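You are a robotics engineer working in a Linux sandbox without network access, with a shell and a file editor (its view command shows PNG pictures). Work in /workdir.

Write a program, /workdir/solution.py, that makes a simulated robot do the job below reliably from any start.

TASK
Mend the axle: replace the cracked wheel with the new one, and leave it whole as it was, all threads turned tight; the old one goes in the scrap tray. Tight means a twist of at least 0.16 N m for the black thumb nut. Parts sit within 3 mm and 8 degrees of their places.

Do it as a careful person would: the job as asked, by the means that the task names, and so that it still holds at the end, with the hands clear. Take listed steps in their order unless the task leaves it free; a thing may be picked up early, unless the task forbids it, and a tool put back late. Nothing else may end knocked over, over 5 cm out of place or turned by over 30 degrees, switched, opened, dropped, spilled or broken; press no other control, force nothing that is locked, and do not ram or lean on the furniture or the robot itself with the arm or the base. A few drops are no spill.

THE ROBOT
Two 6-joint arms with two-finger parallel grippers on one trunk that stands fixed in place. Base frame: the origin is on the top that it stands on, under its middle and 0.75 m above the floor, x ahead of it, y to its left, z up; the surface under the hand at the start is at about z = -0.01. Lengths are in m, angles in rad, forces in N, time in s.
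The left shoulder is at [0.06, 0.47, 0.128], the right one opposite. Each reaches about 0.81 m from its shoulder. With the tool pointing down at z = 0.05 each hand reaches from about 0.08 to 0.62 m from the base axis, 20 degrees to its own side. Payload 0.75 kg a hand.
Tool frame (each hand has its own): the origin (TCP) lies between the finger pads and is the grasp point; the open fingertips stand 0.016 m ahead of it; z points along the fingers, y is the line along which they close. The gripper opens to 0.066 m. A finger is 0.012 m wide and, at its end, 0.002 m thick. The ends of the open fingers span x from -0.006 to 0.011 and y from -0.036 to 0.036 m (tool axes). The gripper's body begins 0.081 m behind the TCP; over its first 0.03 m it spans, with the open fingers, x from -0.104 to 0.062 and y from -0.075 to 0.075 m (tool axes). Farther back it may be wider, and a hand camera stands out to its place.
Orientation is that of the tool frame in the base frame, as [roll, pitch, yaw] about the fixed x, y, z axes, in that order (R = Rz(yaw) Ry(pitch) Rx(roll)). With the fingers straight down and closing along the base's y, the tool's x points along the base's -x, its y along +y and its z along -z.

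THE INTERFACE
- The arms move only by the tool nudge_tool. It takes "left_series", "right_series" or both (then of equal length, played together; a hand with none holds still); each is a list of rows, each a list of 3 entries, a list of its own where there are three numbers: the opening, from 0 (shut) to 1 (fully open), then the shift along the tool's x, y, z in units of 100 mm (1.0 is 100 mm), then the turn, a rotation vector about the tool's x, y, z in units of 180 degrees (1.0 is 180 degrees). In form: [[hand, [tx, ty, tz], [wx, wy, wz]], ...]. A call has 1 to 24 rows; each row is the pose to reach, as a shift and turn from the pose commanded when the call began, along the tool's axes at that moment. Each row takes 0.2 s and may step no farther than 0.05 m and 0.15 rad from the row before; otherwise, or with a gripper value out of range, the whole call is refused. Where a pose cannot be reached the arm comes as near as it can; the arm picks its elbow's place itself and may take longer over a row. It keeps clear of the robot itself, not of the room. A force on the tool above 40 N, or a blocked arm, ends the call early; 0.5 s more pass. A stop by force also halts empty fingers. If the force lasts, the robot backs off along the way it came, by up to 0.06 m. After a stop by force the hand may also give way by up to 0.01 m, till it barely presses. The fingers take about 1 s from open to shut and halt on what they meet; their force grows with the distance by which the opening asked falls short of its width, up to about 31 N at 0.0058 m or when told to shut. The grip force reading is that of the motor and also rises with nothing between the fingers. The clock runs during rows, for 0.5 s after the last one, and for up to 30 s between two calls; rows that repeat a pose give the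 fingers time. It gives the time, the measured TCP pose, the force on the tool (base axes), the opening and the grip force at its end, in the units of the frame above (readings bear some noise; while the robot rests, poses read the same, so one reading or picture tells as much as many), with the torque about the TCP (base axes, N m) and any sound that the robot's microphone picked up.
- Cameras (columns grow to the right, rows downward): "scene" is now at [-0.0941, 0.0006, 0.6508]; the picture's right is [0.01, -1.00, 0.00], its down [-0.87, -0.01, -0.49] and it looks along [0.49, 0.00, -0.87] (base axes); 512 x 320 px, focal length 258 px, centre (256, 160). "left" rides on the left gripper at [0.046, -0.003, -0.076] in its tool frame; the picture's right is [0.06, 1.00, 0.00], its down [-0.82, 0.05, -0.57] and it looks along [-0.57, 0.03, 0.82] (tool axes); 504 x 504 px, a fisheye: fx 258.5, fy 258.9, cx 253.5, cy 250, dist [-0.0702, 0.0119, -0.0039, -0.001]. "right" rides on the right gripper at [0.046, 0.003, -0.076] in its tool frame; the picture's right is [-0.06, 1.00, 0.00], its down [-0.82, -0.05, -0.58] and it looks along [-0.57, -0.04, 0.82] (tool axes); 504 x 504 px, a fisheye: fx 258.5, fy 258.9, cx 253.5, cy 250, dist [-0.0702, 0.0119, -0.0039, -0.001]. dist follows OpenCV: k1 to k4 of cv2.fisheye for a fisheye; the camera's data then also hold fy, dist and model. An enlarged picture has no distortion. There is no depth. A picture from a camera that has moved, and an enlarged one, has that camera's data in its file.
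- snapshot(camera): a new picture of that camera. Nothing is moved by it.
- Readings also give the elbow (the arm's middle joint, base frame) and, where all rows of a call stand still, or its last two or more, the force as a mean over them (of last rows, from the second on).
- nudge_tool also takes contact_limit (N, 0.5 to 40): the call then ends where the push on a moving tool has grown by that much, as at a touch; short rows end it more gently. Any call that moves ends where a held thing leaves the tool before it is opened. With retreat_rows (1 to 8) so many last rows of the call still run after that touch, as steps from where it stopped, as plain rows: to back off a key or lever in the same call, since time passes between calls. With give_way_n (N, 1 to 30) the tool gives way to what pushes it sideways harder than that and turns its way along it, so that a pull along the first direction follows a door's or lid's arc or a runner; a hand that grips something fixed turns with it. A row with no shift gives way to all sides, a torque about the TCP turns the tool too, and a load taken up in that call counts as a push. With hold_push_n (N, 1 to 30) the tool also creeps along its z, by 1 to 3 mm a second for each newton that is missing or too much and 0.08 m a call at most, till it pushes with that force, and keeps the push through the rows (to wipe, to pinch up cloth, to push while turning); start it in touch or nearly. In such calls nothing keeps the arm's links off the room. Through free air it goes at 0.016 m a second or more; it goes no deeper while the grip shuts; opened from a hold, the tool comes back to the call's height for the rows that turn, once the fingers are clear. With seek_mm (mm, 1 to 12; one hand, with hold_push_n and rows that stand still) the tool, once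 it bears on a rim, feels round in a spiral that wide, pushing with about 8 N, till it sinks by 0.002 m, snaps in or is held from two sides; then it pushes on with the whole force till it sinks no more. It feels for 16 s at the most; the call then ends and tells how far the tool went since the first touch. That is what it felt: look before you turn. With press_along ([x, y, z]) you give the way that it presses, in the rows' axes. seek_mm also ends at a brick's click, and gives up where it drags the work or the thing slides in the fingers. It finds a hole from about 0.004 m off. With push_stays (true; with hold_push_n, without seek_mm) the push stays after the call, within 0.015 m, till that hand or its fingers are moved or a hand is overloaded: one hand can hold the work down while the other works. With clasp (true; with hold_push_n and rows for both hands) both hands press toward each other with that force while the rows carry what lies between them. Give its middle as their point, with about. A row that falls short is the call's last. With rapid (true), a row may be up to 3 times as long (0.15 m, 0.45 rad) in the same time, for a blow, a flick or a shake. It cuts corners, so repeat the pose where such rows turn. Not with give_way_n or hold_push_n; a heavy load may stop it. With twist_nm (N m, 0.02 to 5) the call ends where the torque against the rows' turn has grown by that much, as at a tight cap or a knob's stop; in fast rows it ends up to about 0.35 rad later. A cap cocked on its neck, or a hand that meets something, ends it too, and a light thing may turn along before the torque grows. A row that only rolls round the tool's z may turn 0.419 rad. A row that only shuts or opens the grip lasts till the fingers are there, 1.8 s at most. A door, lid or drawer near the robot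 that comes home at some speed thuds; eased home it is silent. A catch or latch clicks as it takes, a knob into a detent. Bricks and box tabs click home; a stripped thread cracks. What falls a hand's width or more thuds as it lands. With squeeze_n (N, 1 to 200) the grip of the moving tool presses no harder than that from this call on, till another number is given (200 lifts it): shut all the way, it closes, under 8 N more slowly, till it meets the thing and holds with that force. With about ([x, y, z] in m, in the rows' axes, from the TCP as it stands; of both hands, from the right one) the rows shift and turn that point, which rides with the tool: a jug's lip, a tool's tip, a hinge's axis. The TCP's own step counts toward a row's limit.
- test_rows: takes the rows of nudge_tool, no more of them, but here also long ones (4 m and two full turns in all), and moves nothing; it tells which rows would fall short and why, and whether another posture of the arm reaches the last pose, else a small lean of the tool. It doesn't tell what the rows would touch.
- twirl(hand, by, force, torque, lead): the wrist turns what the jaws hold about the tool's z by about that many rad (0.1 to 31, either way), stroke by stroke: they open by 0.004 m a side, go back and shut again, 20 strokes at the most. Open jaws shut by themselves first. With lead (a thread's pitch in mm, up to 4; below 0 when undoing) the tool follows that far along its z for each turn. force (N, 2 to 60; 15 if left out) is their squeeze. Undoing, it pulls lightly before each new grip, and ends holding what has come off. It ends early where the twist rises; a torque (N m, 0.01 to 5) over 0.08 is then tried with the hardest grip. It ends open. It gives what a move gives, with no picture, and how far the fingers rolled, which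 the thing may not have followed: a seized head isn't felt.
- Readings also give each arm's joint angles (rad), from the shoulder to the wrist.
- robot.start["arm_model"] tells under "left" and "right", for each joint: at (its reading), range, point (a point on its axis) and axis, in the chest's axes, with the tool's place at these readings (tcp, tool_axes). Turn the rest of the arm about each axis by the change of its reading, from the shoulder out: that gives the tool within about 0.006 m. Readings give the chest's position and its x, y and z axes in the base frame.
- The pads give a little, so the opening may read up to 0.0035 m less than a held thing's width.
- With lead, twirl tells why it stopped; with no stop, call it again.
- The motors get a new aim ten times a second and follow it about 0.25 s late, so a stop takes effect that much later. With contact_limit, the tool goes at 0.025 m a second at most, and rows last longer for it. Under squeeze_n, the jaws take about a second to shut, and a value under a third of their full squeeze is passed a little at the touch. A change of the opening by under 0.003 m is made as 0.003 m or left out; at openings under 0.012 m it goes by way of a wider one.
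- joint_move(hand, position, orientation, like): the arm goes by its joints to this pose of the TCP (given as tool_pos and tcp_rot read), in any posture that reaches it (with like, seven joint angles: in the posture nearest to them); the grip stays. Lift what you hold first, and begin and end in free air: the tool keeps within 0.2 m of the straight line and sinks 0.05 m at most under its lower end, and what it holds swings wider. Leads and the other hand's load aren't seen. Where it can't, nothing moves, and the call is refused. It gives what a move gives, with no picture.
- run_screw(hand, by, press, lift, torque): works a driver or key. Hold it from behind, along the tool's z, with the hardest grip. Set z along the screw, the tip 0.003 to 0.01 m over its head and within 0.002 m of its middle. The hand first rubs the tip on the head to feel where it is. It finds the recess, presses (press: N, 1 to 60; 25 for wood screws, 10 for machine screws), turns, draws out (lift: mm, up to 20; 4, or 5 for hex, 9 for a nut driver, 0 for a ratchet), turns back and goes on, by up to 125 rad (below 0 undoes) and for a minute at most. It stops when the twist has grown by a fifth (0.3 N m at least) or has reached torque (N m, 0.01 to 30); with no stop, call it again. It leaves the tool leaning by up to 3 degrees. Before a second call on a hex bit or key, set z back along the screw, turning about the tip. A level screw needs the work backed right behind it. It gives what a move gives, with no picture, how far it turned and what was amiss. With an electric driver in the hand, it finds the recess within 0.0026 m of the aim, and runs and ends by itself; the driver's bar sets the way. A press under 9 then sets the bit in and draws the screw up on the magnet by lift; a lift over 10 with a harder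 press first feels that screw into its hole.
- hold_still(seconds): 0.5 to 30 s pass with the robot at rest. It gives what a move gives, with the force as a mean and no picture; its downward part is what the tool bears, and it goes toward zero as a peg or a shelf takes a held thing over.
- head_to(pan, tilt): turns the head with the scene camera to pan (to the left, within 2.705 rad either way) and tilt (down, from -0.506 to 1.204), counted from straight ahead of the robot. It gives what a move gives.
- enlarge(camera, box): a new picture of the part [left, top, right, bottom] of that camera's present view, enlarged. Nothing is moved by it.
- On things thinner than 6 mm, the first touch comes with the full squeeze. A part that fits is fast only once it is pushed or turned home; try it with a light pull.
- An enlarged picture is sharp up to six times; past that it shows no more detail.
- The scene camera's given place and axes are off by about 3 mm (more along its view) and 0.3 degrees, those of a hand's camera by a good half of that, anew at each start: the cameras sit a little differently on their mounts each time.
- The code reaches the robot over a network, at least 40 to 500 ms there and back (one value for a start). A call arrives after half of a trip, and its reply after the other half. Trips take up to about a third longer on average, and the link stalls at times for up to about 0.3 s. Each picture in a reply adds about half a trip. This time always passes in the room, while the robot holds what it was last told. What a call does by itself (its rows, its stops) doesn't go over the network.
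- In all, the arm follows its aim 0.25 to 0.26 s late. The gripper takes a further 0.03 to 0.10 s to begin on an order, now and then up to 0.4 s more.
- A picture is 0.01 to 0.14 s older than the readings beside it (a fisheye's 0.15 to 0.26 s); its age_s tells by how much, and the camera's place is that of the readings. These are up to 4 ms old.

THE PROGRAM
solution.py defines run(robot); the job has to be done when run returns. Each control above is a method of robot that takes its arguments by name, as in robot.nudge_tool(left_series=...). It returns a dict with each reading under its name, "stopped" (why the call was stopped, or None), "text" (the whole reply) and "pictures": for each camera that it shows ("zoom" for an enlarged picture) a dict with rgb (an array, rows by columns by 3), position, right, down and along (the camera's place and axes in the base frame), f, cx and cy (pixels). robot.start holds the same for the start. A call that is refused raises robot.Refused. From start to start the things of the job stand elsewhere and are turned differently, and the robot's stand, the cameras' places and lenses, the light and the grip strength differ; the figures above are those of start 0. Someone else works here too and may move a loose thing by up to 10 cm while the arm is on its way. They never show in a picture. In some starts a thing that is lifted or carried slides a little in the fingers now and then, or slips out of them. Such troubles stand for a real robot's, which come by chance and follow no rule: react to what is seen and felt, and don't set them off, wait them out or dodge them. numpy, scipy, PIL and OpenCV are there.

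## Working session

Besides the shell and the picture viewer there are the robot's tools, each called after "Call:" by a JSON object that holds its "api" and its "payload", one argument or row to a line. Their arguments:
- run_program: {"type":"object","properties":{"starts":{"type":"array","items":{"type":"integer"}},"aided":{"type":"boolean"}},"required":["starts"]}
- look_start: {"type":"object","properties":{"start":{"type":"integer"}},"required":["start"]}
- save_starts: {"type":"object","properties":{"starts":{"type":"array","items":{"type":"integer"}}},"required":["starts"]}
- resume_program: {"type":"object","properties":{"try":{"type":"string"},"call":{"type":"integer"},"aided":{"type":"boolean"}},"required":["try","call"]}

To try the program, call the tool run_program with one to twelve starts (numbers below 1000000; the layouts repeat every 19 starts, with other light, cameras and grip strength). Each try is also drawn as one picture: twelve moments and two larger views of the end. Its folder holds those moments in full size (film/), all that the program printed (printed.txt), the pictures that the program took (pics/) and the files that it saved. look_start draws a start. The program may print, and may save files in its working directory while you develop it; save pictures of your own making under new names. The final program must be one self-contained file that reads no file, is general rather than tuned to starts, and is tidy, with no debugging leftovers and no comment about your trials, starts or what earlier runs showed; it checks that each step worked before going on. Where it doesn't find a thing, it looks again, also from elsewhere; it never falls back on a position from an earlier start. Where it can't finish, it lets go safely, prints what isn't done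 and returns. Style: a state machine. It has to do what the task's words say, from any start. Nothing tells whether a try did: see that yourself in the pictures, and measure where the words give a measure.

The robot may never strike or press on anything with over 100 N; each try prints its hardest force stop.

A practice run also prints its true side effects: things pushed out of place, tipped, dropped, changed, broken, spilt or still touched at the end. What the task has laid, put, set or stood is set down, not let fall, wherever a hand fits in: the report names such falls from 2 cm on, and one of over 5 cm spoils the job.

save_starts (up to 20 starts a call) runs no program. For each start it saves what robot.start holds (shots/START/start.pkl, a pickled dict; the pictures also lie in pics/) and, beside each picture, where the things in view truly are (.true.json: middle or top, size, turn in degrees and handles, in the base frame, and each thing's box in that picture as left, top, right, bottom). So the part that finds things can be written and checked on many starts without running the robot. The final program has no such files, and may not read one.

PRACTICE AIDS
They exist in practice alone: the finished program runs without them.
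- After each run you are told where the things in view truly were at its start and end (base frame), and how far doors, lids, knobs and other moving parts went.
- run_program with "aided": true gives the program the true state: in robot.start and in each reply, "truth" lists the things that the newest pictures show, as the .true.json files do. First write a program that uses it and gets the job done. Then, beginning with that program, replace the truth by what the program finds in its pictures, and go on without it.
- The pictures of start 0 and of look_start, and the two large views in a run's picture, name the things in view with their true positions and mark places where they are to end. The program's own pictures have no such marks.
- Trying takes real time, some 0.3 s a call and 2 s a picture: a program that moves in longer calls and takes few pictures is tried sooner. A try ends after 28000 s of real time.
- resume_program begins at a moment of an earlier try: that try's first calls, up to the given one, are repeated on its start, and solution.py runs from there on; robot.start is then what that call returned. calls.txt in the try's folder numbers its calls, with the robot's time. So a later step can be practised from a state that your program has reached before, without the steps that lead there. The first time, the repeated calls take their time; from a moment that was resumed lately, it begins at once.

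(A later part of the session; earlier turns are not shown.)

```bash
cd /workdir && cat src/d_arm.py src/e_table.py
```

```text
# ---------------------------------------------------------------------------------------------
# Arms


class Chain:
    """The kinematics of one arm, as its motors read them."""

    JOINTS = [0, 1, 3, 4, 5, 6]

    def __init__(self, start, side):
        model, chest = start['arm_model'][side], np.array(start['chest position'])
        self.zero = np.array(model['at'])[self.JOINTS]
        self.limits = np.array(model['range'])[self.JOINTS]
        self.points = np.array(model['point'])[self.JOINTS] + chest
        self.axes = unit(np.array(model['axis'])[self.JOINTS])
        self.tool = np.array(model['tcp']) + chest
        self.tool_axes = Rotation.from_matrix(np.array(model['tool_axes']).T).as_matrix()
        self.shoulder = self.points[1]

    def unfold(self, angles):
        """Tool position, tool axes and Jacobian at these joint angles."""
        turn, shift, axes, points = np.eye(3), np.zeros(3), [], []
        for axis, point, angle in zip(self.axes, self.points, angles - self.zero):
            axes.append(turn @ axis)
            points.append(turn @ point + shift)
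            joint = rotation(axis * angle)
            shift, turn = shift + turn @ (point - joint @ point), turn @ joint
        position = turn @ self.tool + shift
        return position, turn @ self.tool_axes, np.hstack([np.cross(axes, position - points), axes]).T

    def pose(self, angles):
        return self.unfold(angles)[:2]

    def solve(self, position, axes, angles):
        """Joint angles near the given ones that reach a pose, or None."""
        for _ in range(40):
            here, here_axes, jacobian = self.unfold(angles)
            miss = np.r_[position - here, rotation_vector(axes @ here_axes.T)]
            if np.abs(miss).max() < 1e-6:
                return angles
            step = np.linalg.solve(jacobian.T @ jacobian + 1e-7 * np.eye(6), jacobian.T @ miss)
            angles = angles + step * min(1, 0.3 / np.abs(step).max())
        return None


class Arm:
    """One arm with its hand camera. Poses are true ones: the readings with the calibrated errors put right."""

    # How far a joint's aim has to lead before friction lets the joint follow.
    LEAD = np.array([4.5, 9.0, 8.0, 1.0, 3.0, 5.5]) * 1e-3
    SAG = np.array([0, -15, -4, 0, -5, 0]) * 1e-3         # how far the command stands off the joints at rest
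    STIFFNESS = np.array([43, 265, 227, 78, 37, 10.0])    # N m per rad that a joint is held off its aim
    # Expected size of the errors: joint zeros, sag of three joints, camera shift, camera turn.
    ERROR_SD = np.r_[[0.06] * 6, [0.03] * 3, [0.002] * 3, [0.004] * 3]

    def __init__(self, robot, side):
        self.robot, self.side = robot, side
        self.sign = 1 if side == 'left' else -1
        self.chain = Chain(robot.start, side)
        self.errors = np.zeros(len(self.ERROR_SD))
        self.opening, self.least_width = FULL_OPENING, 0.0
        self.heard = ''
        self.note(robot.start)
        self.aim = self.angles          # the joint angles last asked for
        self.slack = np.zeros(6)        # how far they stand off the joints on average, learnt from each move
        self.lens = robot.start['pictures'][side]
        position, axes = self.chain.pose(self.angles)
        self.mount = axes.T @ (self.lens['position'] - position)
        self.mount_axes = Rotation.from_matrix(camera_axes(self.lens) @ axes).as_matrix()
        self.tips_quality, self.tips_seen = -1.0, None
        self.find_fingers(self.lens)

    def note(self, reply):
        """Take the readings from a reply."""
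        def read(name):
            return np.array(reply[f'{self.side}_{name}'])

        coarse = read('joint angles')[Chain.JOINTS]
        fine = self.chain.solve(read('tool_pos'), Rotation.from_euler('xyz', read('tcp_rot')).as_matrix(), coarse)
        self.angles = coarse if fine is None else fine
        self.width, self.force, self.moment = float(read('gripper_width')), read('ft_force'), read('moment')
        self.heard += ''.join(line for line in reply['text'].splitlines() if line.startswith('heard'))

    # Geometry

    def joint_errors(self, angles, errors):
        sagging = [1, 2, 4]
        offsets = errors[:6].copy()
        offsets[sagging] -= errors[6:9] * self.chain.unfold(angles)[2][2, sagging]
        return offsets

    def true_pose(self, angles, errors):
        return self.chain.pose(angles + self.joint_errors(angles, errors))

    def camera_pose(self, position, axes, errors):
        return position + axes @ (self.mount + errors[9:12]), self.mount_axes @ (axes @ rotation(errors[12:15])).T

    @property
    def pose(self):
        return self.true_pose(self.angles, self.errors)

    @property
    def jacobian(self):
        return self.chain.unfold(self.angles + self.errors[:6])[2]

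    @property
    def rolled(self):
        """How far the hand is turned about the fingers' direction from the middle of its range."""
        return float(-self.sign * self.angles[5])

    def angles_for(self, position, axes, near):
        """The readings at which the tool truly has this pose, or None if it is out of reach."""
        true = self.chain.solve(position, axes, near + self.errors[:6])
        if true is None:
            return None
        angles = true - self.joint_errors(true - self.joint_errors(true, self.errors), self.errors)
        inside = np.all((angles > self.chain.limits[:, 0]) & (angles < self.chain.limits[:, 1]))
        return angles if inside else None

    def strain(self, position, axes):
        """How far a pose swings the elbow back behind the shoulder, or stretches the arm out."""
        angles = self.angles_for(position, axes, self.chain.zero * [1, 1, 1, 0, 1, 0])
        if angles is None:
            return np.inf
        return max(0.0, -0.18 - angles[1]) + max(0.0, 0.7 - angles[2])

    def reach(self, point):
        return flat_distance(point, self.chain.shoulder)

    def outward(self, point):
        return unit((point - self.chain.shoulder) * FLAT)

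    def facing(self, point, lean=0.0, yaw=0.0):
        """Tool axes over a point: fingers down, leaning away from the shoulder, camera on the shoulder's side."""
        x, y, _ = self.outward(point)
        return rotation(UP * (np.arctan2(y, x) + yaw)) @ rotation([0, -lean, 0]) @ FINGERS_DOWN

    # Moving

    def send(self, steps, aim, **options):
        """Send shifts and turns as rows of nudge_tool; tells whether a limit among the options stopped them."""
        rows = [[self.opening / FULL_OPENING, (shift / 0.1).tolist(), (turn / np.pi).tolist()] for shift, turn in steps]
        reply = self.robot.nudge_tool(**{f'{self.side}_series': rows}, **options)
        self.note(reply)
        fell_short = 'hand out of reach' in reply['text']
        self.aim = self.angles + self.slack if reply['stopped'] or fell_short else aim
        if self.least_width and self.width < self.least_width:
            self.least_width = 0.0
            raise Trouble(f'the {self.side} hand has lost its hold')
        if fell_short or reply['stopped'] and not options:
            raise Trouble(reply['stopped'] or f'the {self.side} arm fell short of its aim')
        return bool(reply['stopped'])

    def play(self, aims):
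        """Take the joints through a list of aims."""
        for first in range(0, len(aims), 24):
            batch = aims[first:first + 24]
            (origin, origin_axes), *poses = [self.chain.pose(aim + self.SAG) for aim in [self.aim, *batch]]
            self.send([(origin_axes.T @ (position - origin), rotation_vector(origin_axes.T @ axes))
                       for position, axes in poses], batch[-1])

    def line(self, position, turn, speed):
        """Joint angles along a straight line, or None if it is out of reach."""
        start, start_axes = self.pose
        count = int(max(np.linalg.norm(position - start) / (0.2 * speed), np.linalg.norm(turn) / 0.08)) + 1
        path = [self.angles]
        for t in np.arange(1, count + 1) / count:
            t = t * t * (3 - 2 * t)
            path.append(self.angles_for(start + t * (position - start), rotation(t * turn) @ start_axes, path[-1]))
            if path[-1] is None:
                return None
        return path

    def move(self, position, axes=None, speed=0.1):
        """Go along a straight line, each joint's aim leading by what its friction takes."""
        turn = np.zeros(3) if axes is None else rotation_vector(axes @ self.pose[1].T)
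        path = self.line(position, turn, speed)
        if path is None and abs(unit(turn)[2]) > 0.8:
            path = self.line(position, turn - 2 * np.pi * unit(turn), speed)
        if path is None:
            raise Trouble(f'the {self.side} arm cannot reach {np.round(position, 3)}')
        lead, aims = self.aim - self.angles - self.slack, []
        for angles, change in zip(path[1:], np.diff(path, axis=0)):
            lead = np.clip(lead + change * np.abs(change) / 2e-3, -self.LEAD, self.LEAD)
            aims.append(angles + self.slack + lead)
        self.play(aims + aims[-1:])
        self.slack = self.slack + 0.25 * np.clip(path[-1] - self.angles, -0.015, 0.015)

    def shifting(self, shift):
        """The change of aim for a small shift: up and down with the arm, sideways with the wrist, which sticks least."""
        jacobian = self.jacobian
        change = np.linalg.solve(jacobian, np.r_[shift * UP, 0, 0, 0])
        change[3:5] += np.linalg.solve(jacobian[:2, 3:5], shift[:2])
        return change

    def correct(self, miss):
        self.play([self.aim + self.shifting(miss)])

    def settle(self, position, axes, within=0.6 * MM, height=2.5 * MM):
        """Move, and correct until the tool stands within the tolerances."""
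        here, here_axes = self.pose
        if np.linalg.norm(position - here) > 6 * MM or np.linalg.norm(rotation_vector(axes @ here_axes.T)) > 0.025:
            self.move(position, axes, speed=0.04)
        for _ in range(8):
            miss = position - self.pose[0]
            if abs(miss[2]) > height:
                self.correct(0.8 * miss)
            elif np.linalg.norm(miss[:2]) > within:
                self.correct(0.8 * miss * FLAT)
            else:
                break

    def bearing(self, force):
        """The change of aim that bears down with a force, without pushing sideways."""
        return -force * self.jacobian[2] / self.STIFFNESS

    def press(self, force):
        """Bear down by so many newtons more."""
        self.play([self.aim + self.bearing(force)])

    def relax(self, force=0.0):
        """Stop pushing and twisting, but for a downward force, so that the hand stays put when it opens."""
        aim = self.angles + self.slack + self.bearing(force)
        self.play(np.linspace(self.aim, aim, int(np.abs(aim - self.aim).max() / 0.01) + 2)[1:])

    def lower(self, position, step=2 * MM, guided=False):
        """Step down to a position until something bears the tool; returns the height left.

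        The tool is steered to keep over the position, unless what it holds is guided by the axle.
        """
        free, moving = [2.0, 2.0], True
        for _ in range(int((self.pose[0] - position)[2] / step) + 20):
            miss = position - self.pose[0]
            if miss[2] > -1 * MM:
                break
            if moving or self.force[2] < np.median(free) - 2:
                self.correct(np.r_[(0.0 if guided else 0.7) * miss[:2], max(miss[2], -step)])
            elif self.force[2] < np.median(free) + 3:
                self.press(1.5)
            else:
                break
            moving = (position - self.pose[0])[2] - miss[2] > 0.4 * MM
            if moving:
                free.append(self.force[2])
        return (self.pose[0] - position)[2]

    def wiggle(self, reach):
        """Rub to and fro under a light push; tells whether the tool sinks."""
        start = self.pose[0][2]
        self.relax(6)
        self.play([self.aim + self.shifting(way * share) for way in circle(reach, 3)
                   for share in (0.5, 1, 0.5, 0, -0.5, -1, -0.5, 0)])
        return self.pose[0][2] < start - 1 * MM

    def work_down(self, position, within, guided=False):
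        """Lower what is held, wiggling it where it catches; tells whether it gets near enough to a position."""
        for _ in range(6):
            if self.lower(position, 2.5 * MM, guided) < within:
                return True
            if not (self.wiggle(2 * MM) or self.wiggle(4 * MM)):
                break
        return False

    def pull(self, *forces):
        """Pull upward with one force after the other; tells whether what is held has come along."""
        start = self.pose[0][2]
        for force in forces:
            self.relax(-force)
            if self.pose[0][2] > start + 3 * MM:
                self.relax()
                return True
        return False

    def roll(self, angle, advance=0.0, step=0.4, **options):
        """Turn about the fingers' direction while advancing along it."""
        count = int(abs(angle) / step) + 1
        aim = self.aim + np.linalg.solve(self.jacobian, np.r_[advance * self.pose[1][:, 2], 0, 0, 0])
        aim[5] -= self.sign * angle
        shares = np.r_[np.arange(1, count + 1) / count, 1, 1]
        return self.send([(UP * advance * t, UP * angle * t) for t in shares], aim, **options)

    def set_opening(self, width):
        self.opening, self.least_width = float(np.clip(width, 0, FULL_OPENING)), 0.0
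        self.play([self.aim] * 3)

    def grip(self, width):
        """Shut the fingers on something of this width, and watch from then on that it stays between them."""
        self.set_opening(0)
        if not width - 5 * MM < self.width < width + 3 * MM:
            raise Trouble(f'the fingers closed to {self.width / MM:.0f} mm instead of {width / MM:.0f} mm')
        self.least_width = self.width - 7 * MM

    # Looking

    def view_of(self, picture):
        on_tool = Camera(picture, *self.camera_pose(np.zeros(3), np.eye(3), self.errors))
        clear = clear_of_hand(on_tool, picture['rgb'].shape[:2], self.width)
        return View(picture, *self.camera_pose(*self.pose, self.errors), clear)

    def find_fingers(self, picture):
        """Learn where the fingertips are for the camera, if this picture shows them better than those before."""
        shift, quality = fit_fingers(View(picture, self.mount, self.mount_axes), self.width)
        if quality > self.tips_quality:
            self.tips_quality, self.errors[9:12] = quality, shift
            self.tips_seen = self.mount_axes @ (TIPS - self.mount - shift)

    def look(self):
        return self.view_of(self.robot.snapshot(camera=self.side)['pictures'][self.side])

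    def look_at(self, point, radius):
        """A picture of what lies within a radius of a point, enlarged where that helps."""
        camera = Camera(self.lens, *self.camera_pose(*self.pose, self.errors))
        half = max(camera.focal[0] * radius / np.linalg.norm(point - camera.position), 42)
        if half > 140:
            return self.look()
        size = np.array(self.lens['rgb'].shape[1::-1])
        middle = np.clip(camera.project(point), half, size - half)
        box = [int(edge) for edge in np.r_[middle - half, middle + half]]
        return self.view_of(self.robot.enlarge(camera=self.side, box=box)['pictures']['zoom'])


def fit_arm_errors(records):
    """Fit the arms' errors so that all sightings of an upright thing agree; returns its place.

    A record is an arm, its joint readings, and a point on the thing and its direction in the camera's frame.
    """
    arms = list(dict.fromkeys(record[0] for record in records))
    scale = np.r_[[0.01] * 3, np.tile(Arm.ERROR_SD, len(arms))]

    def unpack(x):
        return x[:3], dict(zip(arms, x[3:].reshape(len(arms), -1)))

    def sightings(errors):
        for arm, angles, point, axis in records:
            eye, eye_axes = arm.camera_pose(*arm.true_pose(angles, errors[arm]), errors[arm])
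            yield eye + point @ eye_axes, axis @ eye_axes, np.linalg.norm(point)

    def misses(x):
        place, errors = unpack(x)
        rows = [x[3:] / scale[3:]]
        for arm in arms:
            eye, eye_axes = arm.camera_pose(np.zeros(3), np.eye(3), errors[arm])
            rows.append((eye + arm.tips_seen @ eye_axes - TIPS) / (0.2 * MM))
        for point, axis, distance in sightings(errors):
            rows += [(point - place) / (0.0022 * distance), axis[:2] / (0.017 * distance)]
        return np.concatenate(rows)

    guess = np.concatenate([next(sightings({arm: arm.errors for arm in arms}))[0]] + [arm.errors for arm in arms])
    place, errors = unpack(least_squares(misses, guess, x_scale=scale, loss='soft_l1', f_scale=2, ftol=1e-5).x)
    for arm in arms:
        arm.errors = errors[arm]
    return place


# ---------------------------------------------------------------------------------------------
# The table


def hand_outline(opening):
    """Points round the hand's bulk, in the tool's axes."""
    square = square_outline(1.0, 0.0, 9)[0]
    return np.vstack([square * [(b - a) / 2, half + share * opening / MM, 0] + [(a + b) / 2, 0, z]
                      for a, b, half, share, z in HAND_LAYERS]) * MM


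def has_colour(view, part, base):
    """Whether something at a place has a part's hue; the wheels are told apart by their tyres against their rims."""
    colour = colour_at(view, base + circle(part.radius - 3.5 * MM) + (part.height - 2 * MM) * UP)
    if colour is None or (is_blue(colour), is_red(colour)) != (part is CAP, part is SHIELD):
        return False
    if part.seat:
        return True
    rim = colour_at(view, base + circle(60 * MM) + part.height * UP)
    return rim is not None and (colour.sum() < 0.62 * rim.sum()) == (part is NEW_WHEEL)


def sight_lying(view, part, place):
    """Where a part lies flat, if the picture shows it near a place; else None."""
    found = max((fit_near(view, part.shape, place + rise * UP, UP, 15 * MM, tilt_sd=1e-4, shift_sd=[0.02, 0.02, 3 * MM])
                 for rise in (0.0, 4 * MM, -4 * MM)), key=lambda sighting: sighting.quality)
    if found.quality < CLEARLY_SEEN or abs(found.base[2] - place[2]) > 10 * MM or not has_colour(view, part, found.base):
        return None
    return np.r_[found.base[:2], min(found.base[2], place[2])]


def jig_direction(views, axle):
    """Which way the blue leg runs from the axle."""
    ways, score = circle(1.0, 120), 0
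    points = axle - 25 * MM * UP + ways[:, None] * np.linspace(0.09, JIG_LENGTH, 40)[:, None]
    for view in views:
        pixels = view.project(points)
        _, g, b = np.moveaxis(sample(view.image, pixels), -1, 0)
        score = score + (np.clip((b - g) / (b + g + 20) - 0.05, 0, 0.2) * sample(view.clear, pixels)).sum(1)
    return ways[score.argmax()]


class Table:
    """What is known of the table and of what lies on it."""

    def __init__(self, axle):
        self.axle, self.level = axle, axle[2] - SHOULDER_HEIGHT
        self.tray, self.tray_turn = None, 0.0
        self.places = {}    # the parts that lie on it
        self.bare = np.zeros(GRID.shape[:2], bool)
        self.cluttered = np.zeros(GRID.shape[:2], bool)
        self.jig = []       # points along its middle
        self.clutter = []   # thin cylinders along the borders of whatever else is there

    def chart(self, views):
        """Find the tray, the jig, the new wheel, the bare wood and whatever else stands about."""
        tray, turn, score = TopView(views, self.level + TRAY_HEIGHT).square(TRAY_HALF)
        if score < 0.3:
            raise Trouble('the scrap tray is not to be seen')
        self.tray, self.tray_turn = np.r_[tray[:2], self.level + TRAY_FLOOR], turn
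        self.jig = self.axle + np.outer(np.linspace(0, JIG_LENGTH - JIG_HALF / 2, 7), jig_direction(views, self.axle))
        self.cluttered[:] = False
        wheel = next(self.likely_places(views, NEW_WHEEL), None)
        if wheel is not None:
            self.places[NEW_WHEEL] = wheel
        self.bare = TopView(views, self.level).bare
        known = self.bare | (GRID[..., 0] < 0.06) | self.over_tray(GRID, 0.04)
        for x, y, radius, _ in self.known_things(CAP):
            known |= flat_distance(GRID, [x, y]) < 1.6 * radius
        unknown = cv2.morphologyEx((~known).astype(np.uint8), cv2.MORPH_OPEN, np.ones((12, 12)))
        self.cluttered = unknown > 0
        self.clutter = [(x, y, 0, 0.02 if x < PLATE_CORNER[0] and abs(y) > PLATE_CORNER[1] else 1.0)
                        for x, y in GRID[unknown > cv2.erode(unknown, np.ones((3, 3)))][::4]]

    def over_tray(self, points, margin=0.0):
        local = (points[..., :2] - self.tray[:2]) @ rotation(UP * self.tray_turn)[:2, :2]
        return np.abs(local).max(-1) < TRAY_HALF + margin

    def likely_places(self, views, part):
        """Places on the wood or in the tray where the pictures show a circle of a part's size and colour."""
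        radii = [r * MM for r, h in part.shape.rings if abs(h * MM - part.height) < 3 * MM and r * MM > part.radius / 2]
        bare = TopView(views, self.level).bare & ~self.cluttered | self.over_tray(GRID, -15 * MM)
        for top in TopView(views, self.level + part.height).circles(radii):
            place = top - part.height * UP
            surroundings = np.abs(flat_distance(GRID, place[:2]) - part.radius - 16 * MM) < 4 * MM
            if any(flat_distance(place, self.places[other]) < other.radius for other in set(self.places) - {part}):
                continue
            if (not part.seat or bare[surroundings].mean() > 0.4) and any(has_colour(v, part, place) for v in views):
                yield place

    def known_things(self, part):
        """What is in the way while a part is handled, as upright cylinders: x, y, radius, height."""
        things = POST + [(*self.axle[:2], 0.02, SHOULDER_HEIGHT + AXLE_LENGTH + 5 * MM)]
        things += [(*self.axle[:2], NEW_WHEEL.radius, SHOULDER_HEIGHT + NEW_WHEEL.height if part.seat else 0.02)]
        things += [(x, y, JIG_HALF, SHOULDER_HEIGHT) for x, y, _ in self.jig]
        things += [(*place[:2], other.radius, other.height + 15 * MM)
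                   for other, place in self.places.items() if other is not part]
        rim = self.tray + square_outline(TRAY_HALF, self.tray_turn, 20)[0]
        return things + [(x, y, 5 * MM, TRAY_HEIGHT) for x, y, _ in rim]

    def all_things(self, part):
        return np.array(self.known_things(part) + self.clutter)

    def clearance(self, part, points):
        """How far some points of the hand stay from everything but the part that it handles."""
        things = self.all_things(part)
        gaps = flat_distance(points[:, None, :2], things[:, :2]) - things[:, 2]
        return np.maximum(gaps, points[:, [2]] - self.level - things[:, 3]).min()

    def room(self, part):
        """For each cell, how far round it the table is bare."""
        bare = cv2.morphologyEx(self.bare.astype(np.uint8), cv2.MORPH_CLOSE, np.ones((6, 6)))
        bare[self.over_tray(GRID)] = 0
        for x, y, radius, _ in self.known_things(part):
            bare[flat_distance(GRID, [x, y]) < radius + 0.01] = 0
        return cv2.distanceTransform(bare, cv2.DIST_L2, 5) * CELL

    def free_spots(self, part, arm):
        """Bare places out in the open and in easy reach of an arm, best first, each with its cost."""
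        room, cells = self.room(part)[::5, ::5].ravel(), GRID[::5, ::5].reshape(-1, 2)
        spots = np.c_[cells, np.full(len(cells), self.level)]
        reach, from_axle = arm.reach(spots), flat_distance(spots, self.axle)
        from_tall = np.min([flat_distance(cells, [x, y]) - radius
                            for x, y, radius, height in self.all_things(part) if height > 0.08], 0)
        usable = (room > 0.04) & (reach > 0.24) & (reach < 0.52) & (from_axle > 0.15)
        usable &= (spots[:, 0] > 0.04) & (np.abs(spots[:, 1]) < abs(arm.chain.shoulder[1]))
        cost = (0.5 * from_axle + 2 * np.maximum(np.abs(reach - 0.38) - 0.06, 0)
                + 3 * np.maximum(0.07 - room, 0) + 2 * np.maximum(0.18 - from_tall, 0))
        return [(cost[i], spots[i]) for i in np.argsort(cost) if usable[i]]
```

```bash
cd /workdir && cat src/b_shapes.py src/c_vision.py
```

```text
# ---------------------------------------------------------------------------------------------
# The things


@dataclass(frozen=True)
class Shape:
    """Something round, in mm from its axis and from its underside."""

    rings: tuple = ()   # circular edges: radius, height
    walls: tuple = ()   # cylinders whose sides show: radius, from, to
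    solids: tuple = ()  # tubes that hide what is behind them: inner, outer, from, to

    def __add__(self, other):
        return Shape(self.rings + other.rings, self.walls + other.walls, self.solids + other.solids)

    def raised(self, by):
        return Shape(tuple((r, h + by) for r, h in self.rings),
                     tuple((r, a + by, b + by) for r, a, b in self.walls),
                     tuple((q, r, a + by, b + by) for q, r, a, b in self.solids))


@dataclass(frozen=True)
class Part:
    name: str
    shape: Shape
    radius: float
    height: float           # of its widest upper edge
    seat: float             # of its underside over the axle's shoulder
    grip_width: float
    grip_height: float      # of the fingertips over its underside

    @property
    def opening(self):
        return self.grip_width + 16 * MM


AXLE_SHAPE = Shape(((11, 0), (3, 92), (4, 90.3)), ((4, 2, 89),), ((0, 3.9, 0, 90.3), (0, 3.2, 90, 92)))
WHEEL_SHAPE = Shape(((55.8, 26.9), (64.55, 27), (55.8, 1), (16.1, 41.5), (5.7, 42)), ((16, 24, 41),),
                    ((0, 15.6, 0, 42), (55.8, 64.5, 1, 26.9), (65, 71, 3, 25), (65, 75, 7, 20)))
SHIELD_SHAPE = Shape(((21.25, 0.5), (21.15, 8.5), (4.5, 7.8)), ((21.25, 1, 8),),
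                     ((4.5, 20.8, 0.5, 7.8), (6, 20.6, 7, 9)))
SPACER_SHAPE = Shape(((10, 0.6), (9.4, 10), (5.7, 10)), ((10, 1, 9),), ((0, 10, 0.6, 9.4),))
NUT_SHAPE = Shape(((15.7, 0), (15.7, 14), (4.35, 14)), ((15.9, 1, 13),), ((0, 15.6, 0.3, 14),))
CAP_SHAPE = Shape(((9, 0.3), (9.05, 12), (6, 15)), ((9, 1, 11),), ((0, 8.9, 0, 12), (0, 5.9, 12, 15)))

OLD_WHEEL = Part('cracked wheel', WHEEL_SHAPE, 75 * MM, 27 * MM, 0.0, 32 * MM, 27 * MM)
NEW_WHEEL = Part('new wheel', WHEEL_SHAPE, 75 * MM, 27 * MM, 0.0, 32 * MM, 27 * MM)
SHIELD = Part('dust shield', SHIELD_SHAPE, 21 * MM, 9 * MM, 42 * MM, 42 * MM, 1 * MM)
SPACER = Part('spacer', SPACER_SHAPE, 10 * MM, 10 * MM, 51.2 * MM, 20 * MM, 1.5 * MM)
NUT = Part('thumb nut', NUT_SHAPE, 16 * MM, 14 * MM, 61.3 * MM, 32 * MM, 2 * MM)
CAP = Part('axle cap', CAP_SHAPE, 9 * MM, 13 * MM, 81 * MM, 18 * MM, 1.5 * MM)

SHOULDER_HEIGHT = 60 * MM   # of the axle's shoulder, on which the wheel lies, over the table
AXLE_LENGTH = 92 * MM
JIG_LENGTH, JIG_HALF = 0.22, 0.06    # of the board that holds the axle's blue leg
THREAD_START = 70 * MM      # where the loose nut comes to rest
THREAD_PITCH = 1.25 * MM
POST = [(0, 0, 0.055, 0.06), (-0.003, 0, 0.034, 1.0)]   # the head's post and its foot: x, y, radius, height
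PLATE_CORNER = (0.2, 0.33)  # the flat plates that the arms stand on lie behind this x and beyond this y
POST_BERTH = 0.16           # how far a travelling hand keeps from the post's middle
TRAY_HALF, TRAY_HEIGHT, TRAY_FLOOR = 98 * MM, 32 * MM, 4 * MM


def axle_below(height):
    """The axle with the parts that have their seats under a height."""
    parts = [part for part in (NEW_WHEEL, SHIELD, SPACER, NUT, CAP) if part.seat < height]
    return sum((part.shape.raised(part.seat / MM) for part in parts), AXLE_SHAPE)


STACK_SHAPE = axle_below(AXLE_LENGTH)

# A finger as its hand's camera sees it, in the tool's axes with y counted from the pad.
FINGER = np.array([(-60, 8, -72), (-26, 6.5, -54), (-13.4, 3.28, -18.6), (-1.25, -0.14, 15), (8.8, -0.03, 15.4),
                   (8.35, 1.89, 15.85), (15.3, 17.04, -18.6), (32, 13, -54), (35, 80, -54), (-60, 80, -72)]) * MM
FINGER_EDGES = ((2, 16), (3, 6), (5, 16))   # its sharp edges: first corner, number of samples
TIPS = np.array([3.8, 0.0, 15.5]) * MM      # the middle between the fingertips
# The hand's bulk in layers: x from, x to, half width, share of the opening that adds to it, z.
HAND_LAYERS = ((-2, 10, 5, 0.5, 16), (-8, 13, 11, 0.5, 5), (-14, 16, 19, 0.5, -10), (-28, 33, 30, 0.5, -25),
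               (-60, 68, 75, 0, -54), (-104, 68, 75, 0, -75))


# ---------------------------------------------------------------------------------------------
# Pictures


def camera_axes(picture):
    return np.array([picture[key] for key in ('right', 'down', 'along')])


class Camera:
    """A pinhole or fisheye camera at a place in the base frame."""

    def __init__(self, data, position, axes):
        self.position, self.axes = position, axes
        self.focal = np.array([data['f'], data.get('fy', data['f'])])
        self.centre = np.array([data['cx'], data['cy']]) - 0.5
        self.distortion = data['dist'] if data.get('model') == 'fisheye' else None

    def _bend(self, angle):
        square, k = angle * angle, self.distortion
        return angle * (1 + square * (k[0] + square * (k[1] + square * (k[2] + square * k[3]))))

    def project(self, points):
        local = (points - self.position) @ self.axes.T
        if self.distortion is None:
            scale = 1 / np.maximum(local[..., 2], 1e-4)
        else:
            off = np.maximum(np.hypot(local[..., 0], local[..., 1]), 1e-9)
            scale = self._bend(np.minimum(np.arctan2(off, local[..., 2]), 1.4)) / off
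        return self.centre + self.focal * local[..., :2] * scale[..., None]

    def ray(self, pixels):
        plane = (np.asarray(pixels, float) - self.centre) / self.focal
        if self.distortion is None:
            return unit(np.concatenate([plane, np.ones_like(plane[..., :1])], -1)) @ self.axes
        angles = np.linspace(0, 1.4, 400)
        angle = np.interp(np.linalg.norm(plane, axis=-1, keepdims=True), self._bend(angles), angles)
        return np.concatenate([unit(plane) * np.sin(angle), np.cos(angle)], -1) @ self.axes

    def on_level(self, pixels, height):
        ray = self.ray(pixels)
        return self.position + ray * (height - self.position[2]) / np.minimum(ray[..., 2:], -1e-3)


class View(Camera):
    """A picture with its camera; `clear` marks the pixels that the robot's own hand leaves free."""

    def __init__(self, data, position, axes, clear=None):
        super().__init__(data, position, axes)
        self.image = cv2.GaussianBlur(np.asarray(data['rgb'], np.float32), (0, 0), 1.0)
        self.clear = np.ones(self.image.shape[:2], np.float32) if clear is None else clear


def sample(image, pixels):
    grid = np.clip(pixels, -1e4, 1e4).reshape(-1, pixels.shape[-2], 2).astype(np.float32)
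    values = cv2.remap(image, grid[..., 0], grid[..., 1], cv2.INTER_LINEAR)
    return values.reshape(pixels.shape[:-1] + image.shape[2:])


@dataclass
class Sighting:
    base: np.ndarray    # middle of the underside
    axis: np.ndarray
    quality: float      # share of the expected outline that shows as an edge


def outline(camera, shape, base, axis, spacing=4.0):
    """Points and tangents of the edges of a shape that the camera can see."""
    toward = camera.position - base
    x = unit(toward - axis * (toward @ axis) + 1e-9)
    frame = np.array([x, np.cross(axis, x), axis])
    eye = frame @ toward / MM
    step = spacing * np.linalg.norm(eye) / camera.focal[0]
    points, tangents = [], []
    for radius, height in shape.rings:
        count = int(np.clip(2 * np.pi * radius / step, 24, 160))
        a = (np.arange(count) + 0.5) * 2 * np.pi / count
        points.append(np.c_[radius * np.cos(a), radius * np.sin(a), np.full(count, height)])
        tangents.append(np.c_[-np.sin(a), np.cos(a), np.zeros(count)])
    for radius, low, high in shape.walls:
        if eye[0] > 1.05 * radius:
            a = np.arccos(radius / eye[0])
            count = int(np.clip((high - low) * unit(eye)[0] / step, 1, 60))
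            heights = low + (high - low) * (np.arange(count) + 0.5) / count
            for side in (a, -a):
                points.append(np.c_[np.tile([radius * np.cos(side), radius * np.sin(side)], (count, 1)), heights])
                tangents.append(np.tile(UP, (count, 1)))
    points, tangents = np.vstack(points), np.vstack(tangents)
    sight = eye - points
    nearest = -(points * sight)[:, :2].sum(1) / np.maximum((sight[:, :2] ** 2).sum(1), 1e-9)

    def radius_at(t):
        return np.linalg.norm((points + sight * t[:, None])[:, :2], axis=1)

    seen, margin = np.ones(len(points), bool), 0.25
    for inner, outer, low, high in shape.solids:
        ends = (np.array([[low + margin], [high - margin]]) - points[:, 2]) / (sight[:, 2] + 1e-9)
        enter, leave = np.maximum(ends.min(0), 0), ends.max(0)
        seen &= ~((leave > enter) & (radius_at(np.clip(nearest, enter, leave)) < outer - margin)
                  & (np.maximum(radius_at(enter), radius_at(leave)) > inner + margin))
    return base + points[seen] @ frame * MM, tangents[seen] @ frame, frame


def outline_pixels(camera, points, tangents):
    pixels = camera.project(points)
    along = unit(camera.project(points + 1e-4 * tangents) - pixels)
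    return pixels, along, along[:, ::-1] * [1, -1]


def nearest_edges(view, pixels, along, across, reach):
    """For each outline pixel: the offset of the likeliest edge, its weight, and whether it is in clear view."""
    steps = np.arange(-reach - 1, reach + 1.01, 0.5)
    lines = pixels[:, None] + across[:, None] * steps[:, None]
    profile = sum(sample(view.image, lines + along[:, None] * shift) for shift in (-1.5, 0, 1.5)) / 3
    clear = sample(view.clear, lines).min(1) > 0.99
    slope, steps = np.linalg.norm(profile[:, 2:] - profile[:, :-2], axis=2), steps[1:-1]
    inner = slope[:, 1:-1]
    peaks = (inner >= slope[:, :-2]) & (inner > slope[:, 2:])
    score = peaks * inner / (inner + 6) * np.exp(-0.5 * (steps[1:-1] / (0.6 * reach)) ** 2)
    rows, best = np.arange(len(pixels)), score.argmax(1) + 1
    before, top, after = slope[rows, best - 1], slope[rows, best], slope[rows, best + 1]
    offset = steps[best] + 0.25 * (before - after) / np.minimum(before - 2 * top + after, -1e-6)
    weight = clear * peaks.any(1) * top ** 2 / (top ** 2 + 16)
    return np.clip(offset, -reach, reach), weight, clear


def fit_shape(view, shape, base, axis, reaches=(8, 6, 4, 3, 2, 2), shift_sd=0.02, tilt_sd=0.1):
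    """Move and tilt a shape until its outline lies on the picture's edges."""
    first_base, first_axis, quality = base, axis, 0.0
    prior = 1 / np.r_[np.broadcast_to(shift_sd, 3), tilt_sd, tilt_sd] ** 2
    for reach in reaches:
        points, tangents, frame = outline(view, shape, base, axis)
        if len(points) < 8:
            return Sighting(base, axis, 0.0)
        pixels, along, across = outline_pixels(view, points, tangents)
        offset, weight, clear = nearest_edges(view, pixels, along, across, reach)
        motions = list(np.eye(3)) + [np.cross(pivot, points - base) for pivot in frame[:2]]
        effect = np.stack([((view.project(points + 1e-5 * m) - pixels) * across).sum(1) for m in motions], 1) / 1e-5
        way_back = np.r_[first_base - base, frame[:2] @ np.cross(axis, first_axis)]
        change = np.zeros(5)
        for scale in np.maximum(0.5, 0.5 * reach * 0.75 ** np.arange(6)):
            trust = weight / (1 + ((offset - effect @ change) / scale) ** 2) ** 2
            change = np.linalg.solve(effect.T @ (effect * trust[:, None]) + np.diag(prior),
                                     effect.T @ (trust * offset) + prior * way_back)
        base, axis = base + change[:3], rotation(change[3:] @ frame[:2]) @ axis
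        close = max(1.0, 0.3 * MM * view.focal[0] / np.linalg.norm(base - view.position))
        quality = weight[np.abs(offset - effect @ change) < close].sum() / max(clear.sum(), 0.4 * len(clear))
    return Sighting(base, axis, quality)


def fit_near(view, shape, base, axis, within, **options):
    """Slide the outline over the picture by up to `within` metres, then fit it where it matches best."""
    points, tangents, _ = outline(view, shape, base, axis, 8.0)
    pixels, _, across = outline_pixels(view, points, tangents)
    middle = points.mean(0)
    reach = within * view.focal[0] / np.linalg.norm(middle - view.position)
    step = max(1.5, reach / 25)
    smooth = cv2.GaussianBlur(view.image, (0, 0), 0.5 * step)
    slopes = [cv2.Sobel(smooth, -1, *d) * view.clear[..., None] * step / 16 for d in ((1, 0), (0, 1))]
    line = np.arange(-reach, reach + step, step)
    shifts = np.stack(np.meshgrid(line, line), -1).reshape(-1, 2)
    trial = pixels + shifts[:, None]
    strength = np.linalg.norm(sum(sample(s, trial) * across[:, [i]].astype(np.float32)
                                  for i, s in enumerate(slopes)), axis=2)
    score = (strength / (strength + 4)).mean(1)
    found, pixel = [], view.project(middle)
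    for _ in range(3):
        shift = shifts[score.argmax()]
        score[np.linalg.norm(shifts - shift, axis=1) < 2.5 * step] = 0
        moved = base + view.on_level(pixel + shift, middle[2]) - middle
        found.append(fit_shape(view, shape, moved, axis, **options))
    return max(found, key=lambda sighting: sighting.quality)


def finger_corners(width):
    return [(FINGER + [0, width / 2, 0]) * [1, side, 1] for side in (1, -1)]


def clear_of_hand(camera, size, width):
    """Mask of the pixels beside the hand, for a camera given in the tool's frame."""
    clear = np.ones(size, np.uint8)
    for corners in finger_corners(width):
        border = np.linspace(corners, np.roll(corners, -1, 0), 12, axis=1).reshape(-1, 3)
        cv2.fillPoly(clear, [np.round(camera.project(border)).astype(np.int32)], 0)
    if camera.distortion is not None:
        rays = camera.ray(np.indices(size)[::-1].transpose(1, 2, 0))
        clear[(rays[..., 2] < 0.25) | (rays @ camera.axes[2] < 0.47)] = 0
    return cv2.erode(clear, np.ones((7, 7))).astype(np.float32)


def fit_fingers(view, width):
    """How far a hand camera, given in the tool's frame, sits off its place, and how well its fingers fit then."""
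    edges = [(np.linspace(corners[i], corners[i + 1], count + 2)[1:-1], unit(corners[i + 1] - corners[i]))
             for corners in finger_corners(width) for i, count in FINGER_EDGES]
    points = np.vstack([line for line, _ in edges])
    tangents = np.vstack([np.broadcast_to(tangent, line.shape) for line, tangent in edges])
    shifts = (np.indices((13, 13, 13)).reshape(3, -1).T - 6) * MM
    trial, across = view.project(points - shifts[:, None]), outline_pixels(view, points, tangents)[2]
    brightness = np.log(view.image.sum(2) + 30)
    contrast = np.abs(sample(brightness, trial + 3 * across) - sample(brightness, trial - 3 * across))
    shift, quality = shifts[np.minimum(contrast, 0.7).sum(1).argmax()], 0.0
    for reach in (6, 4, 2, 2):
        pixels, along, across = outline_pixels(view, points - shift, tangents)
        offset, weight, _ = nearest_edges(view, pixels, along, across, reach)
        fit = least_squares(lambda x: (((view.project(points - x) - pixels) * across).sum(1) - offset) * weight,
                            shift, loss='cauchy', f_scale=reach / 4, x_scale=MM)
        shift, quality = fit.x, (weight * (np.abs(fit.fun) < 0.8)).mean()
    return shift, quality


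def is_blue(colour, least=0.08):
    r, g, b = np.moveaxis(colour, -1, 0)
    return ((b - r) / (b + r + 20) > least) & (g > (1 + 0.6 * least) * r)


def is_red(colour):
    r, g, b = colour
    return (r - max(g, b)) / (r + 15) > 0.28


def wood(shade, plain):
    """Which of a picture's plain pixels have the table's colour; `shade` is the picture's logarithm."""
    if not plain.any():
        return plain
    shade = cv2.GaussianBlur(shade, (0, 0), 1.0)
    light = shade.mean(2)
    hue = shade - light[..., None]
    warmth = hue[..., 0] - hue[..., 2]
    warm = plain & (warmth >= np.median(warmth[plain]))
    return (plain & (np.linalg.norm(hue - np.median(hue[warm], 0), axis=2) < 0.025 + 0.07 * np.median(warmth[warm]))
            & (np.abs(light - np.median(light[warm])) < 0.45))


def colour_at(view, points):
    """The colour that most of these points show, or None if they are out of view."""
    pixels = view.project(points)
    seen = sample(view.clear, pixels) > 0.99
    return np.median(sample(view.image, pixels)[seen], 0) if seen.mean() > 0.3 else None


def blobs(mask, least):
    """Middles of a mask's patches, largest first."""
    _, _, stats, middles = cv2.connectedComponentsWithStats(mask.astype(np.uint8))
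    areas = stats[1:, cv2.CC_STAT_AREA]
    return [middles[1 + i] for i in np.argsort(-areas) if areas[i] >= least]


def find_stack(view, table):
    """The assembled axle, sought from its blue cap; `table` is the rough height of the table."""
    best = Sighting(np.zeros(3), UP, 0.0)
    for pixel in [blob for least in (0.25, 0.12) for blob in blobs(is_blue(view.image, least) * view.clear, 25)[:3]]:
        cap = view.on_level(pixel, table + 0.149)
        if np.linalg.norm(cap - view.position) > 0.6:
            continue
        leaning = [(0, 0)] + [(t * np.cos(a), t * np.sin(a)) for t, n in ((0.05, 6), (0.1, 10))
                              for a in np.arange(n) * 2 * np.pi / n]
        for lean in leaning:
            axis = unit(np.r_[lean, 1.0])
            found = fit_shape(view, STACK_SHAPE, cap - 0.089 * axis, axis, (12, 9, 6, 4, 3, 2, 2))
            best = max(best, found, key=lambda sighting: sighting.quality)
            if best.quality > 0.62:
                return best
    return best


CLEARLY_SEEN = 0.45     # the least quality of a sighting that is believed
CELL = 2 * MM
CORNER = np.array([-0.08, -0.64])
GRID = CORNER + np.indices((380, 640)).transpose(1, 2, 0) * CELL


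class TopView:
    """What some pictures show of a level at some height, redrawn on the grid."""

    def __init__(self, views, height):
        self.points = np.dstack([GRID, np.full(GRID.shape[:2], height)])
        count, grain, self.bare = 0, 0, False
        for view in views:
            pixels = view.project(self.points)
            seen = (sample(view.clear, pixels) > 0.99) & (unit(view.position - self.points)[..., 2] > 0.62)
            shade = np.log(sample(view.image, pixels) + 25)
            dx, dy = cv2.Sobel(shade, -1, 0, 1) / 8, cv2.Sobel(shade, -1, 1, 0) / 8
            edges = (dx * dx + dy * dy).sum(2)
            count = count + seen.astype(np.float32)
            grain = grain + np.array([dx * dx - dy * dy, 2 * dx * dy]).sum(3) * seen / (edges + 0.04 ** 2)
            self.bare = self.bare | wood(shade, seen & (edges < 0.05 ** 2))
        self.grain = grain / np.maximum(count, 1)

    def match(self, points, directions):
        """For each cell, how well an outline round it (points, and the angles of their normals) lies on edges."""
        cells = np.round(points / CELL).astype(int)
        half, score = np.abs(cells).max(), 0
        for grain, wave in zip(self.grain, (np.cos, np.sin)):
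            kernel = np.zeros((2 * half + 1,) * 2, np.float32)
            np.add.at(kernel, tuple((cells + half).T), wave(2 * directions) / len(cells))
            score = score + cv2.filter2D(grain, -1, kernel, borderType=cv2.BORDER_CONSTANT)
        return score

    def circles(self, radii, least=0.25, most=40):
        """The likeliest middles of concentric circles, best first."""
        angles = np.linspace(0, 2 * np.pi, 180, endpoint=False)
        ring = np.c_[np.cos(angles), np.sin(angles)]
        score = self.match(np.vstack([ring * radius for radius in radii]), np.tile(angles, len(radii)))
        for _ in range(most):
            best = np.unravel_index(score.argmax(), score.shape)
            if score[best] < least:
                break
            yield self.points[best]
            score[flat_distance(GRID, GRID[best]) < max(radii)] = 0

    def square(self, half):
        """Middle, turn and score of the likeliest square."""
        found = []
        for turn in np.linspace(0, np.pi / 2, 45, endpoint=False):
            points, directions = square_outline(half, turn)
            score = self.match(points[:, :2], directions)
            best = np.unravel_index(score.argmax(), score.shape)
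            found.append((self.points[best], turn, score[best]))
        return max(found, key=lambda entry: entry[2])
```

```bash
cd /workdir && cat dev/hooks.py dev/build.sh; grep -h -i "tighten" runs/035_*/trace.txt | cut -c1-220 | head -40
```

```text
# ---- dev hooks
import pickle, traceback, base64, zlib, sys, io
np.set_printoptions(precision=1, suppress=True, linewidth=200)
_T = []
def trace(*a): _T.append(' '.join(map(str, a)))
import builtins
def print(*a):
    trace('!!', *a); builtins.print(_T[-2].split()[0] if len(_T) > 1 else '', *a)
class Spy:
    def __init__(s, robot):
        s._r = robot; s.start = robot.start; s.Refused = robot.Refused; s.n = 0; s.log = []; s.views = []; s.truth = {}; s.last = robot.start; s.tag = ''; s.cks = {}
        s._truth(robot.start)
    def _truth(s, rep):
        s.now = {th['name']: th for th in rep.get('truth') or [] if 'centre' in th}
        s.truth.update(s.now)
    def __getattr__(s, name):
        def call(**kw):
            rep = getattr(s._r, name)(**kw); s.n += 1; s._truth(rep)
            if 'clock' in rep: s.last = rep
            f = sys._getframe(1); st = []
            while f and f.f_code.co_name not in ('advance', 'run'): st.append(f.f_code.co_name); f = f.f_back
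            s.stack = '/'.join(x for x in st[::-1] if not x.startswith(('_', '<')) and x not in ('send', 'play', 'ease_by'))
            s.log.append((s.n, name, kw, {k: v for k, v in rep.items() if k != 'pictures'}, s.tag, s.stack))
            extra = [l for l in rep['text'].split('\n') if not l.startswith(('clock', 'left_', 'right_', 'chest', 'head pan', 'left joints allow', 'right joints allow', 'taken', 'hardest press', 'stops so far', 'stopped in')) and 'times; it has' not in l]
            if extra or rep['stopped']: trace(f'  <{s.n} {s.stack}>', (rep['stopped'] or '')[:110], ' | '.join(extra))
            return rep
        return call
    def save(s):
        open('trace.txt', 'w').write('\n'.join(_T) + '\n')
        for v in s.views: v['pic'] = dict(v['pic'], rgb=cv2.imencode('.png', np.asarray(v['pic']['rgb'], np.uint8))[1])
        pickle.dump(dict(log=s.log, views=s.views, start=s.start, cks=s.cks, poses=POSES), open('log.pkl', 'wb'))
POSES = {}
def _wrap(cls, name, after):
    f = getattr(cls, name)
    def _w(self, *a, **k):
        r = f(self, *a, **k); after(self, r, *a); return r
    setattr(cls, name, _w)
def _view(self, v, picture):
    r = self.robot
    r.views.append(dict(n=r.n, tag=r.tag, stack=r.__dict__.get('stack'), side=self.side, pic=picture, pos=v.position, axes=v.axes, angles=self.angles, errors=self.errors.copy(), pose=self.pose, width=self.width, truth=dict(r.now)))
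_wrap(Arm, 'view_of', _view)
def _note(self, r, rep): POSES[self.robot.n] = (self.side, *self.pose, self.force, self.moment, self.width, self.angles)
_wrap(Arm, 'note', _note)
def say(job, *a): trace(f'    [{job.robot.n}]', *a)
_wrap(Job, 'sight_held', lambda j, r: say(j, 'held', j.held.base * 1e3, np.degrees((j.arm.pose[1] @ j.held.axis)[:2]), round(j.held.quality, 2), 'w', round(j.arm.width * 1e3, 1)))
_wrap(Job, 'sight_axle', lambda j, r, v: say(j, 'axle', (r - j.axle) * 1e3))
_wrap(Job, 'sight_on_axle', lambda j, r: say(j, 'on axle', r and ((r[0] - j.axle) * 1e3, round(float(r[1]) * 1e3, 1))))
_wrap(Job, 'tighten', lambda j, r: say(j, 'tighten', j.fast, 'friction', np.median(j.idle_twists[-7:]), [float(POSES[e[0]][4][2]) for e in j.robot.log[-32:] if e[5] == 'tighten/roll']))
_wrap(Job, 'plan_grip', lambda j, r, p, *k: say(j, 'plan', j.arm.side, 'lean', j.lean, 'at', p * 1e3, 'yaw', r is not None and round(rotation_vector(r @ j.arm.facing(p, j.lean).T)[2], 1)))
_wrap(Arm, 'lower', lambda a, r, *k: say(a, 'lower left', round(r * 1e3, 1), a.force))
_wrap(Job, 'calibrate', lambda j, r: say(j, 'axle', j.axle * 1e3, [sum(r[0] is a for r in j.records) for a in j.arms], *[np.degrees(a.errors[:9]) for a in j.arms]))
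_wrap(Job, 'survey', lambda j, r: say(j, 'head', j.head_shift * 1e3, 'tray', j.table.tray * 1e3, {p.name: v * 1e3 for p, v in j.table.places.items()}))
_PARTS = {p.name: p for p in (OLD_WHEEL, NEW_WHEEL, SHIELD, SPACER, NUT, CAP)}
_CLASSES = {c.__name__: c for c in (Job, Arm, Chain, Table, Sighting)}
def dump_job(job):
    class P(pickle.Pickler):
        def persistent_id(s, o):
            if isinstance(o, Spy): return 'robot'
            if isinstance(o, Part): return o.name
            if isinstance(o, type) and o.__name__ in _CLASSES: return o.__name__
            if isinstance(o, np.ndarray) and o.shape == (504, 504, 3): return 'rgb'
    b = io.BytesIO(); P(b).dump(job); return base64.b64encode(zlib.compress(b.getvalue()))
def load_job(data, robot):
    class U(pickle.Unpickler):
        def persistent_load(s, k): return robot if k == 'robot' else np.zeros((504, 504, 3)) if k == 'rgb' else _PARTS.get(k) or _CLASSES[k]
    return U(io.BytesIO(zlib.decompress(base64.b64decode(data)))).load()
CK = None; STOP = lambda job, state: False
def run(robot):
    robot = Spy(robot)
    try:
        if CK: robot.n, name, data = CK; job = load_job(data, robot); state = State[name]
        else: job = Job(robot); state = State.FIND_AXLE
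        while state is not State.DONE:
            robot.tag = f'{state.name} {job.part.name if job.steps else ""}'
            robot.cks[robot.n] = (robot.n, state.name, dump_job(job))
            if STOP(job, state): break
            if state is not State.NEXT_STEP: trace(f"[{robot.n}] t={robot.last['clock']:.0f} {robot.tag}")
            state = job.advance(state)
        print('END', robot.n, robot.last['clock'], 'steps left', len(job.steps))
    except Exception:
        traceback.print_exc(file=sys.stdout)
    finally:
        robot.save()
#!/bin/bash
# usage: build.sh [RUN CALL] ; env STOP='python expr'
cd /workdir; cat src/*.py dev/hooks.py > solution.py
if [ -n "$1" ]; then python - "$1" "$2" >> solution.py <<'P'
import sys,glob,pickle
L=pickle.load(open(sorted(glob.glob(f'runs/{sys.argv[1]}*/log.pkl'))[-1],'rb')); print('CK =',repr(L['cks'][int(sys.argv[2])]))
P
fi
[ -n "$STOP" ] && echo "STOP = lambda job, state: $STOP" >> solution.py
[ -n "$EXP" ] && cat $EXP >> solution.py
python -c "import solution"
[670] t=1058 TIGHTEN thumb nut
    [681] tighten True friction 0.09 [0.36, 0.38, 0.36, 0.38, 0.34]
[670] t=1219 TIGHTEN thumb nut
    [685] tighten True friction 0.08 [0.27, 0.32, 0.36, 0.34, 0.37, 0.37, 0.39]
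[680] t=1044 TIGHTEN thumb nut
    [690] tighten True friction 0.08 [0.37, 0.4, 0.54, 0.53]
[620] t=923 TIGHTEN thumb nut
    [632] tighten True friction 0.05 [0.32, 0.32, 0.35, 0.35, 0.32]
[645] t=1126 TIGHTEN thumb nut
    [657] tighten True friction 0.06 [0.33, 0.36, 0.36, 0.37, 0.37]
[646] t=944 TIGHTEN thumb nut
    [659] tighten True friction 0.06 [0.36, 0.35, 0.39, 0.35, 0.51]
[630] t=970 TIGHTEN thumb nut
    [644] tighten True friction 0.05 [0.38, 0.36, 0.36, 0.35, 0.56]
[623] t=930 TIGHTEN thumb nut
    [635] tighten True friction 0.09 [0.33, 0.35, 0.37, 0.41, 0.39, 0.39]
[633] t=1072 TIGHTEN thumb nut
    [652] tighten True friction 0.06 [0.19, 0.27, 0.26, 0.31, 0.28, 0.31, 0.32, 0.38, 0.36]
[601] t=979 TIGHTEN thumb nut
    [615] tighten True friction 0.07 [0.23, 0.27, 0.28, 0.34, 0.41, 0.36, 0.37, 0.37]
```

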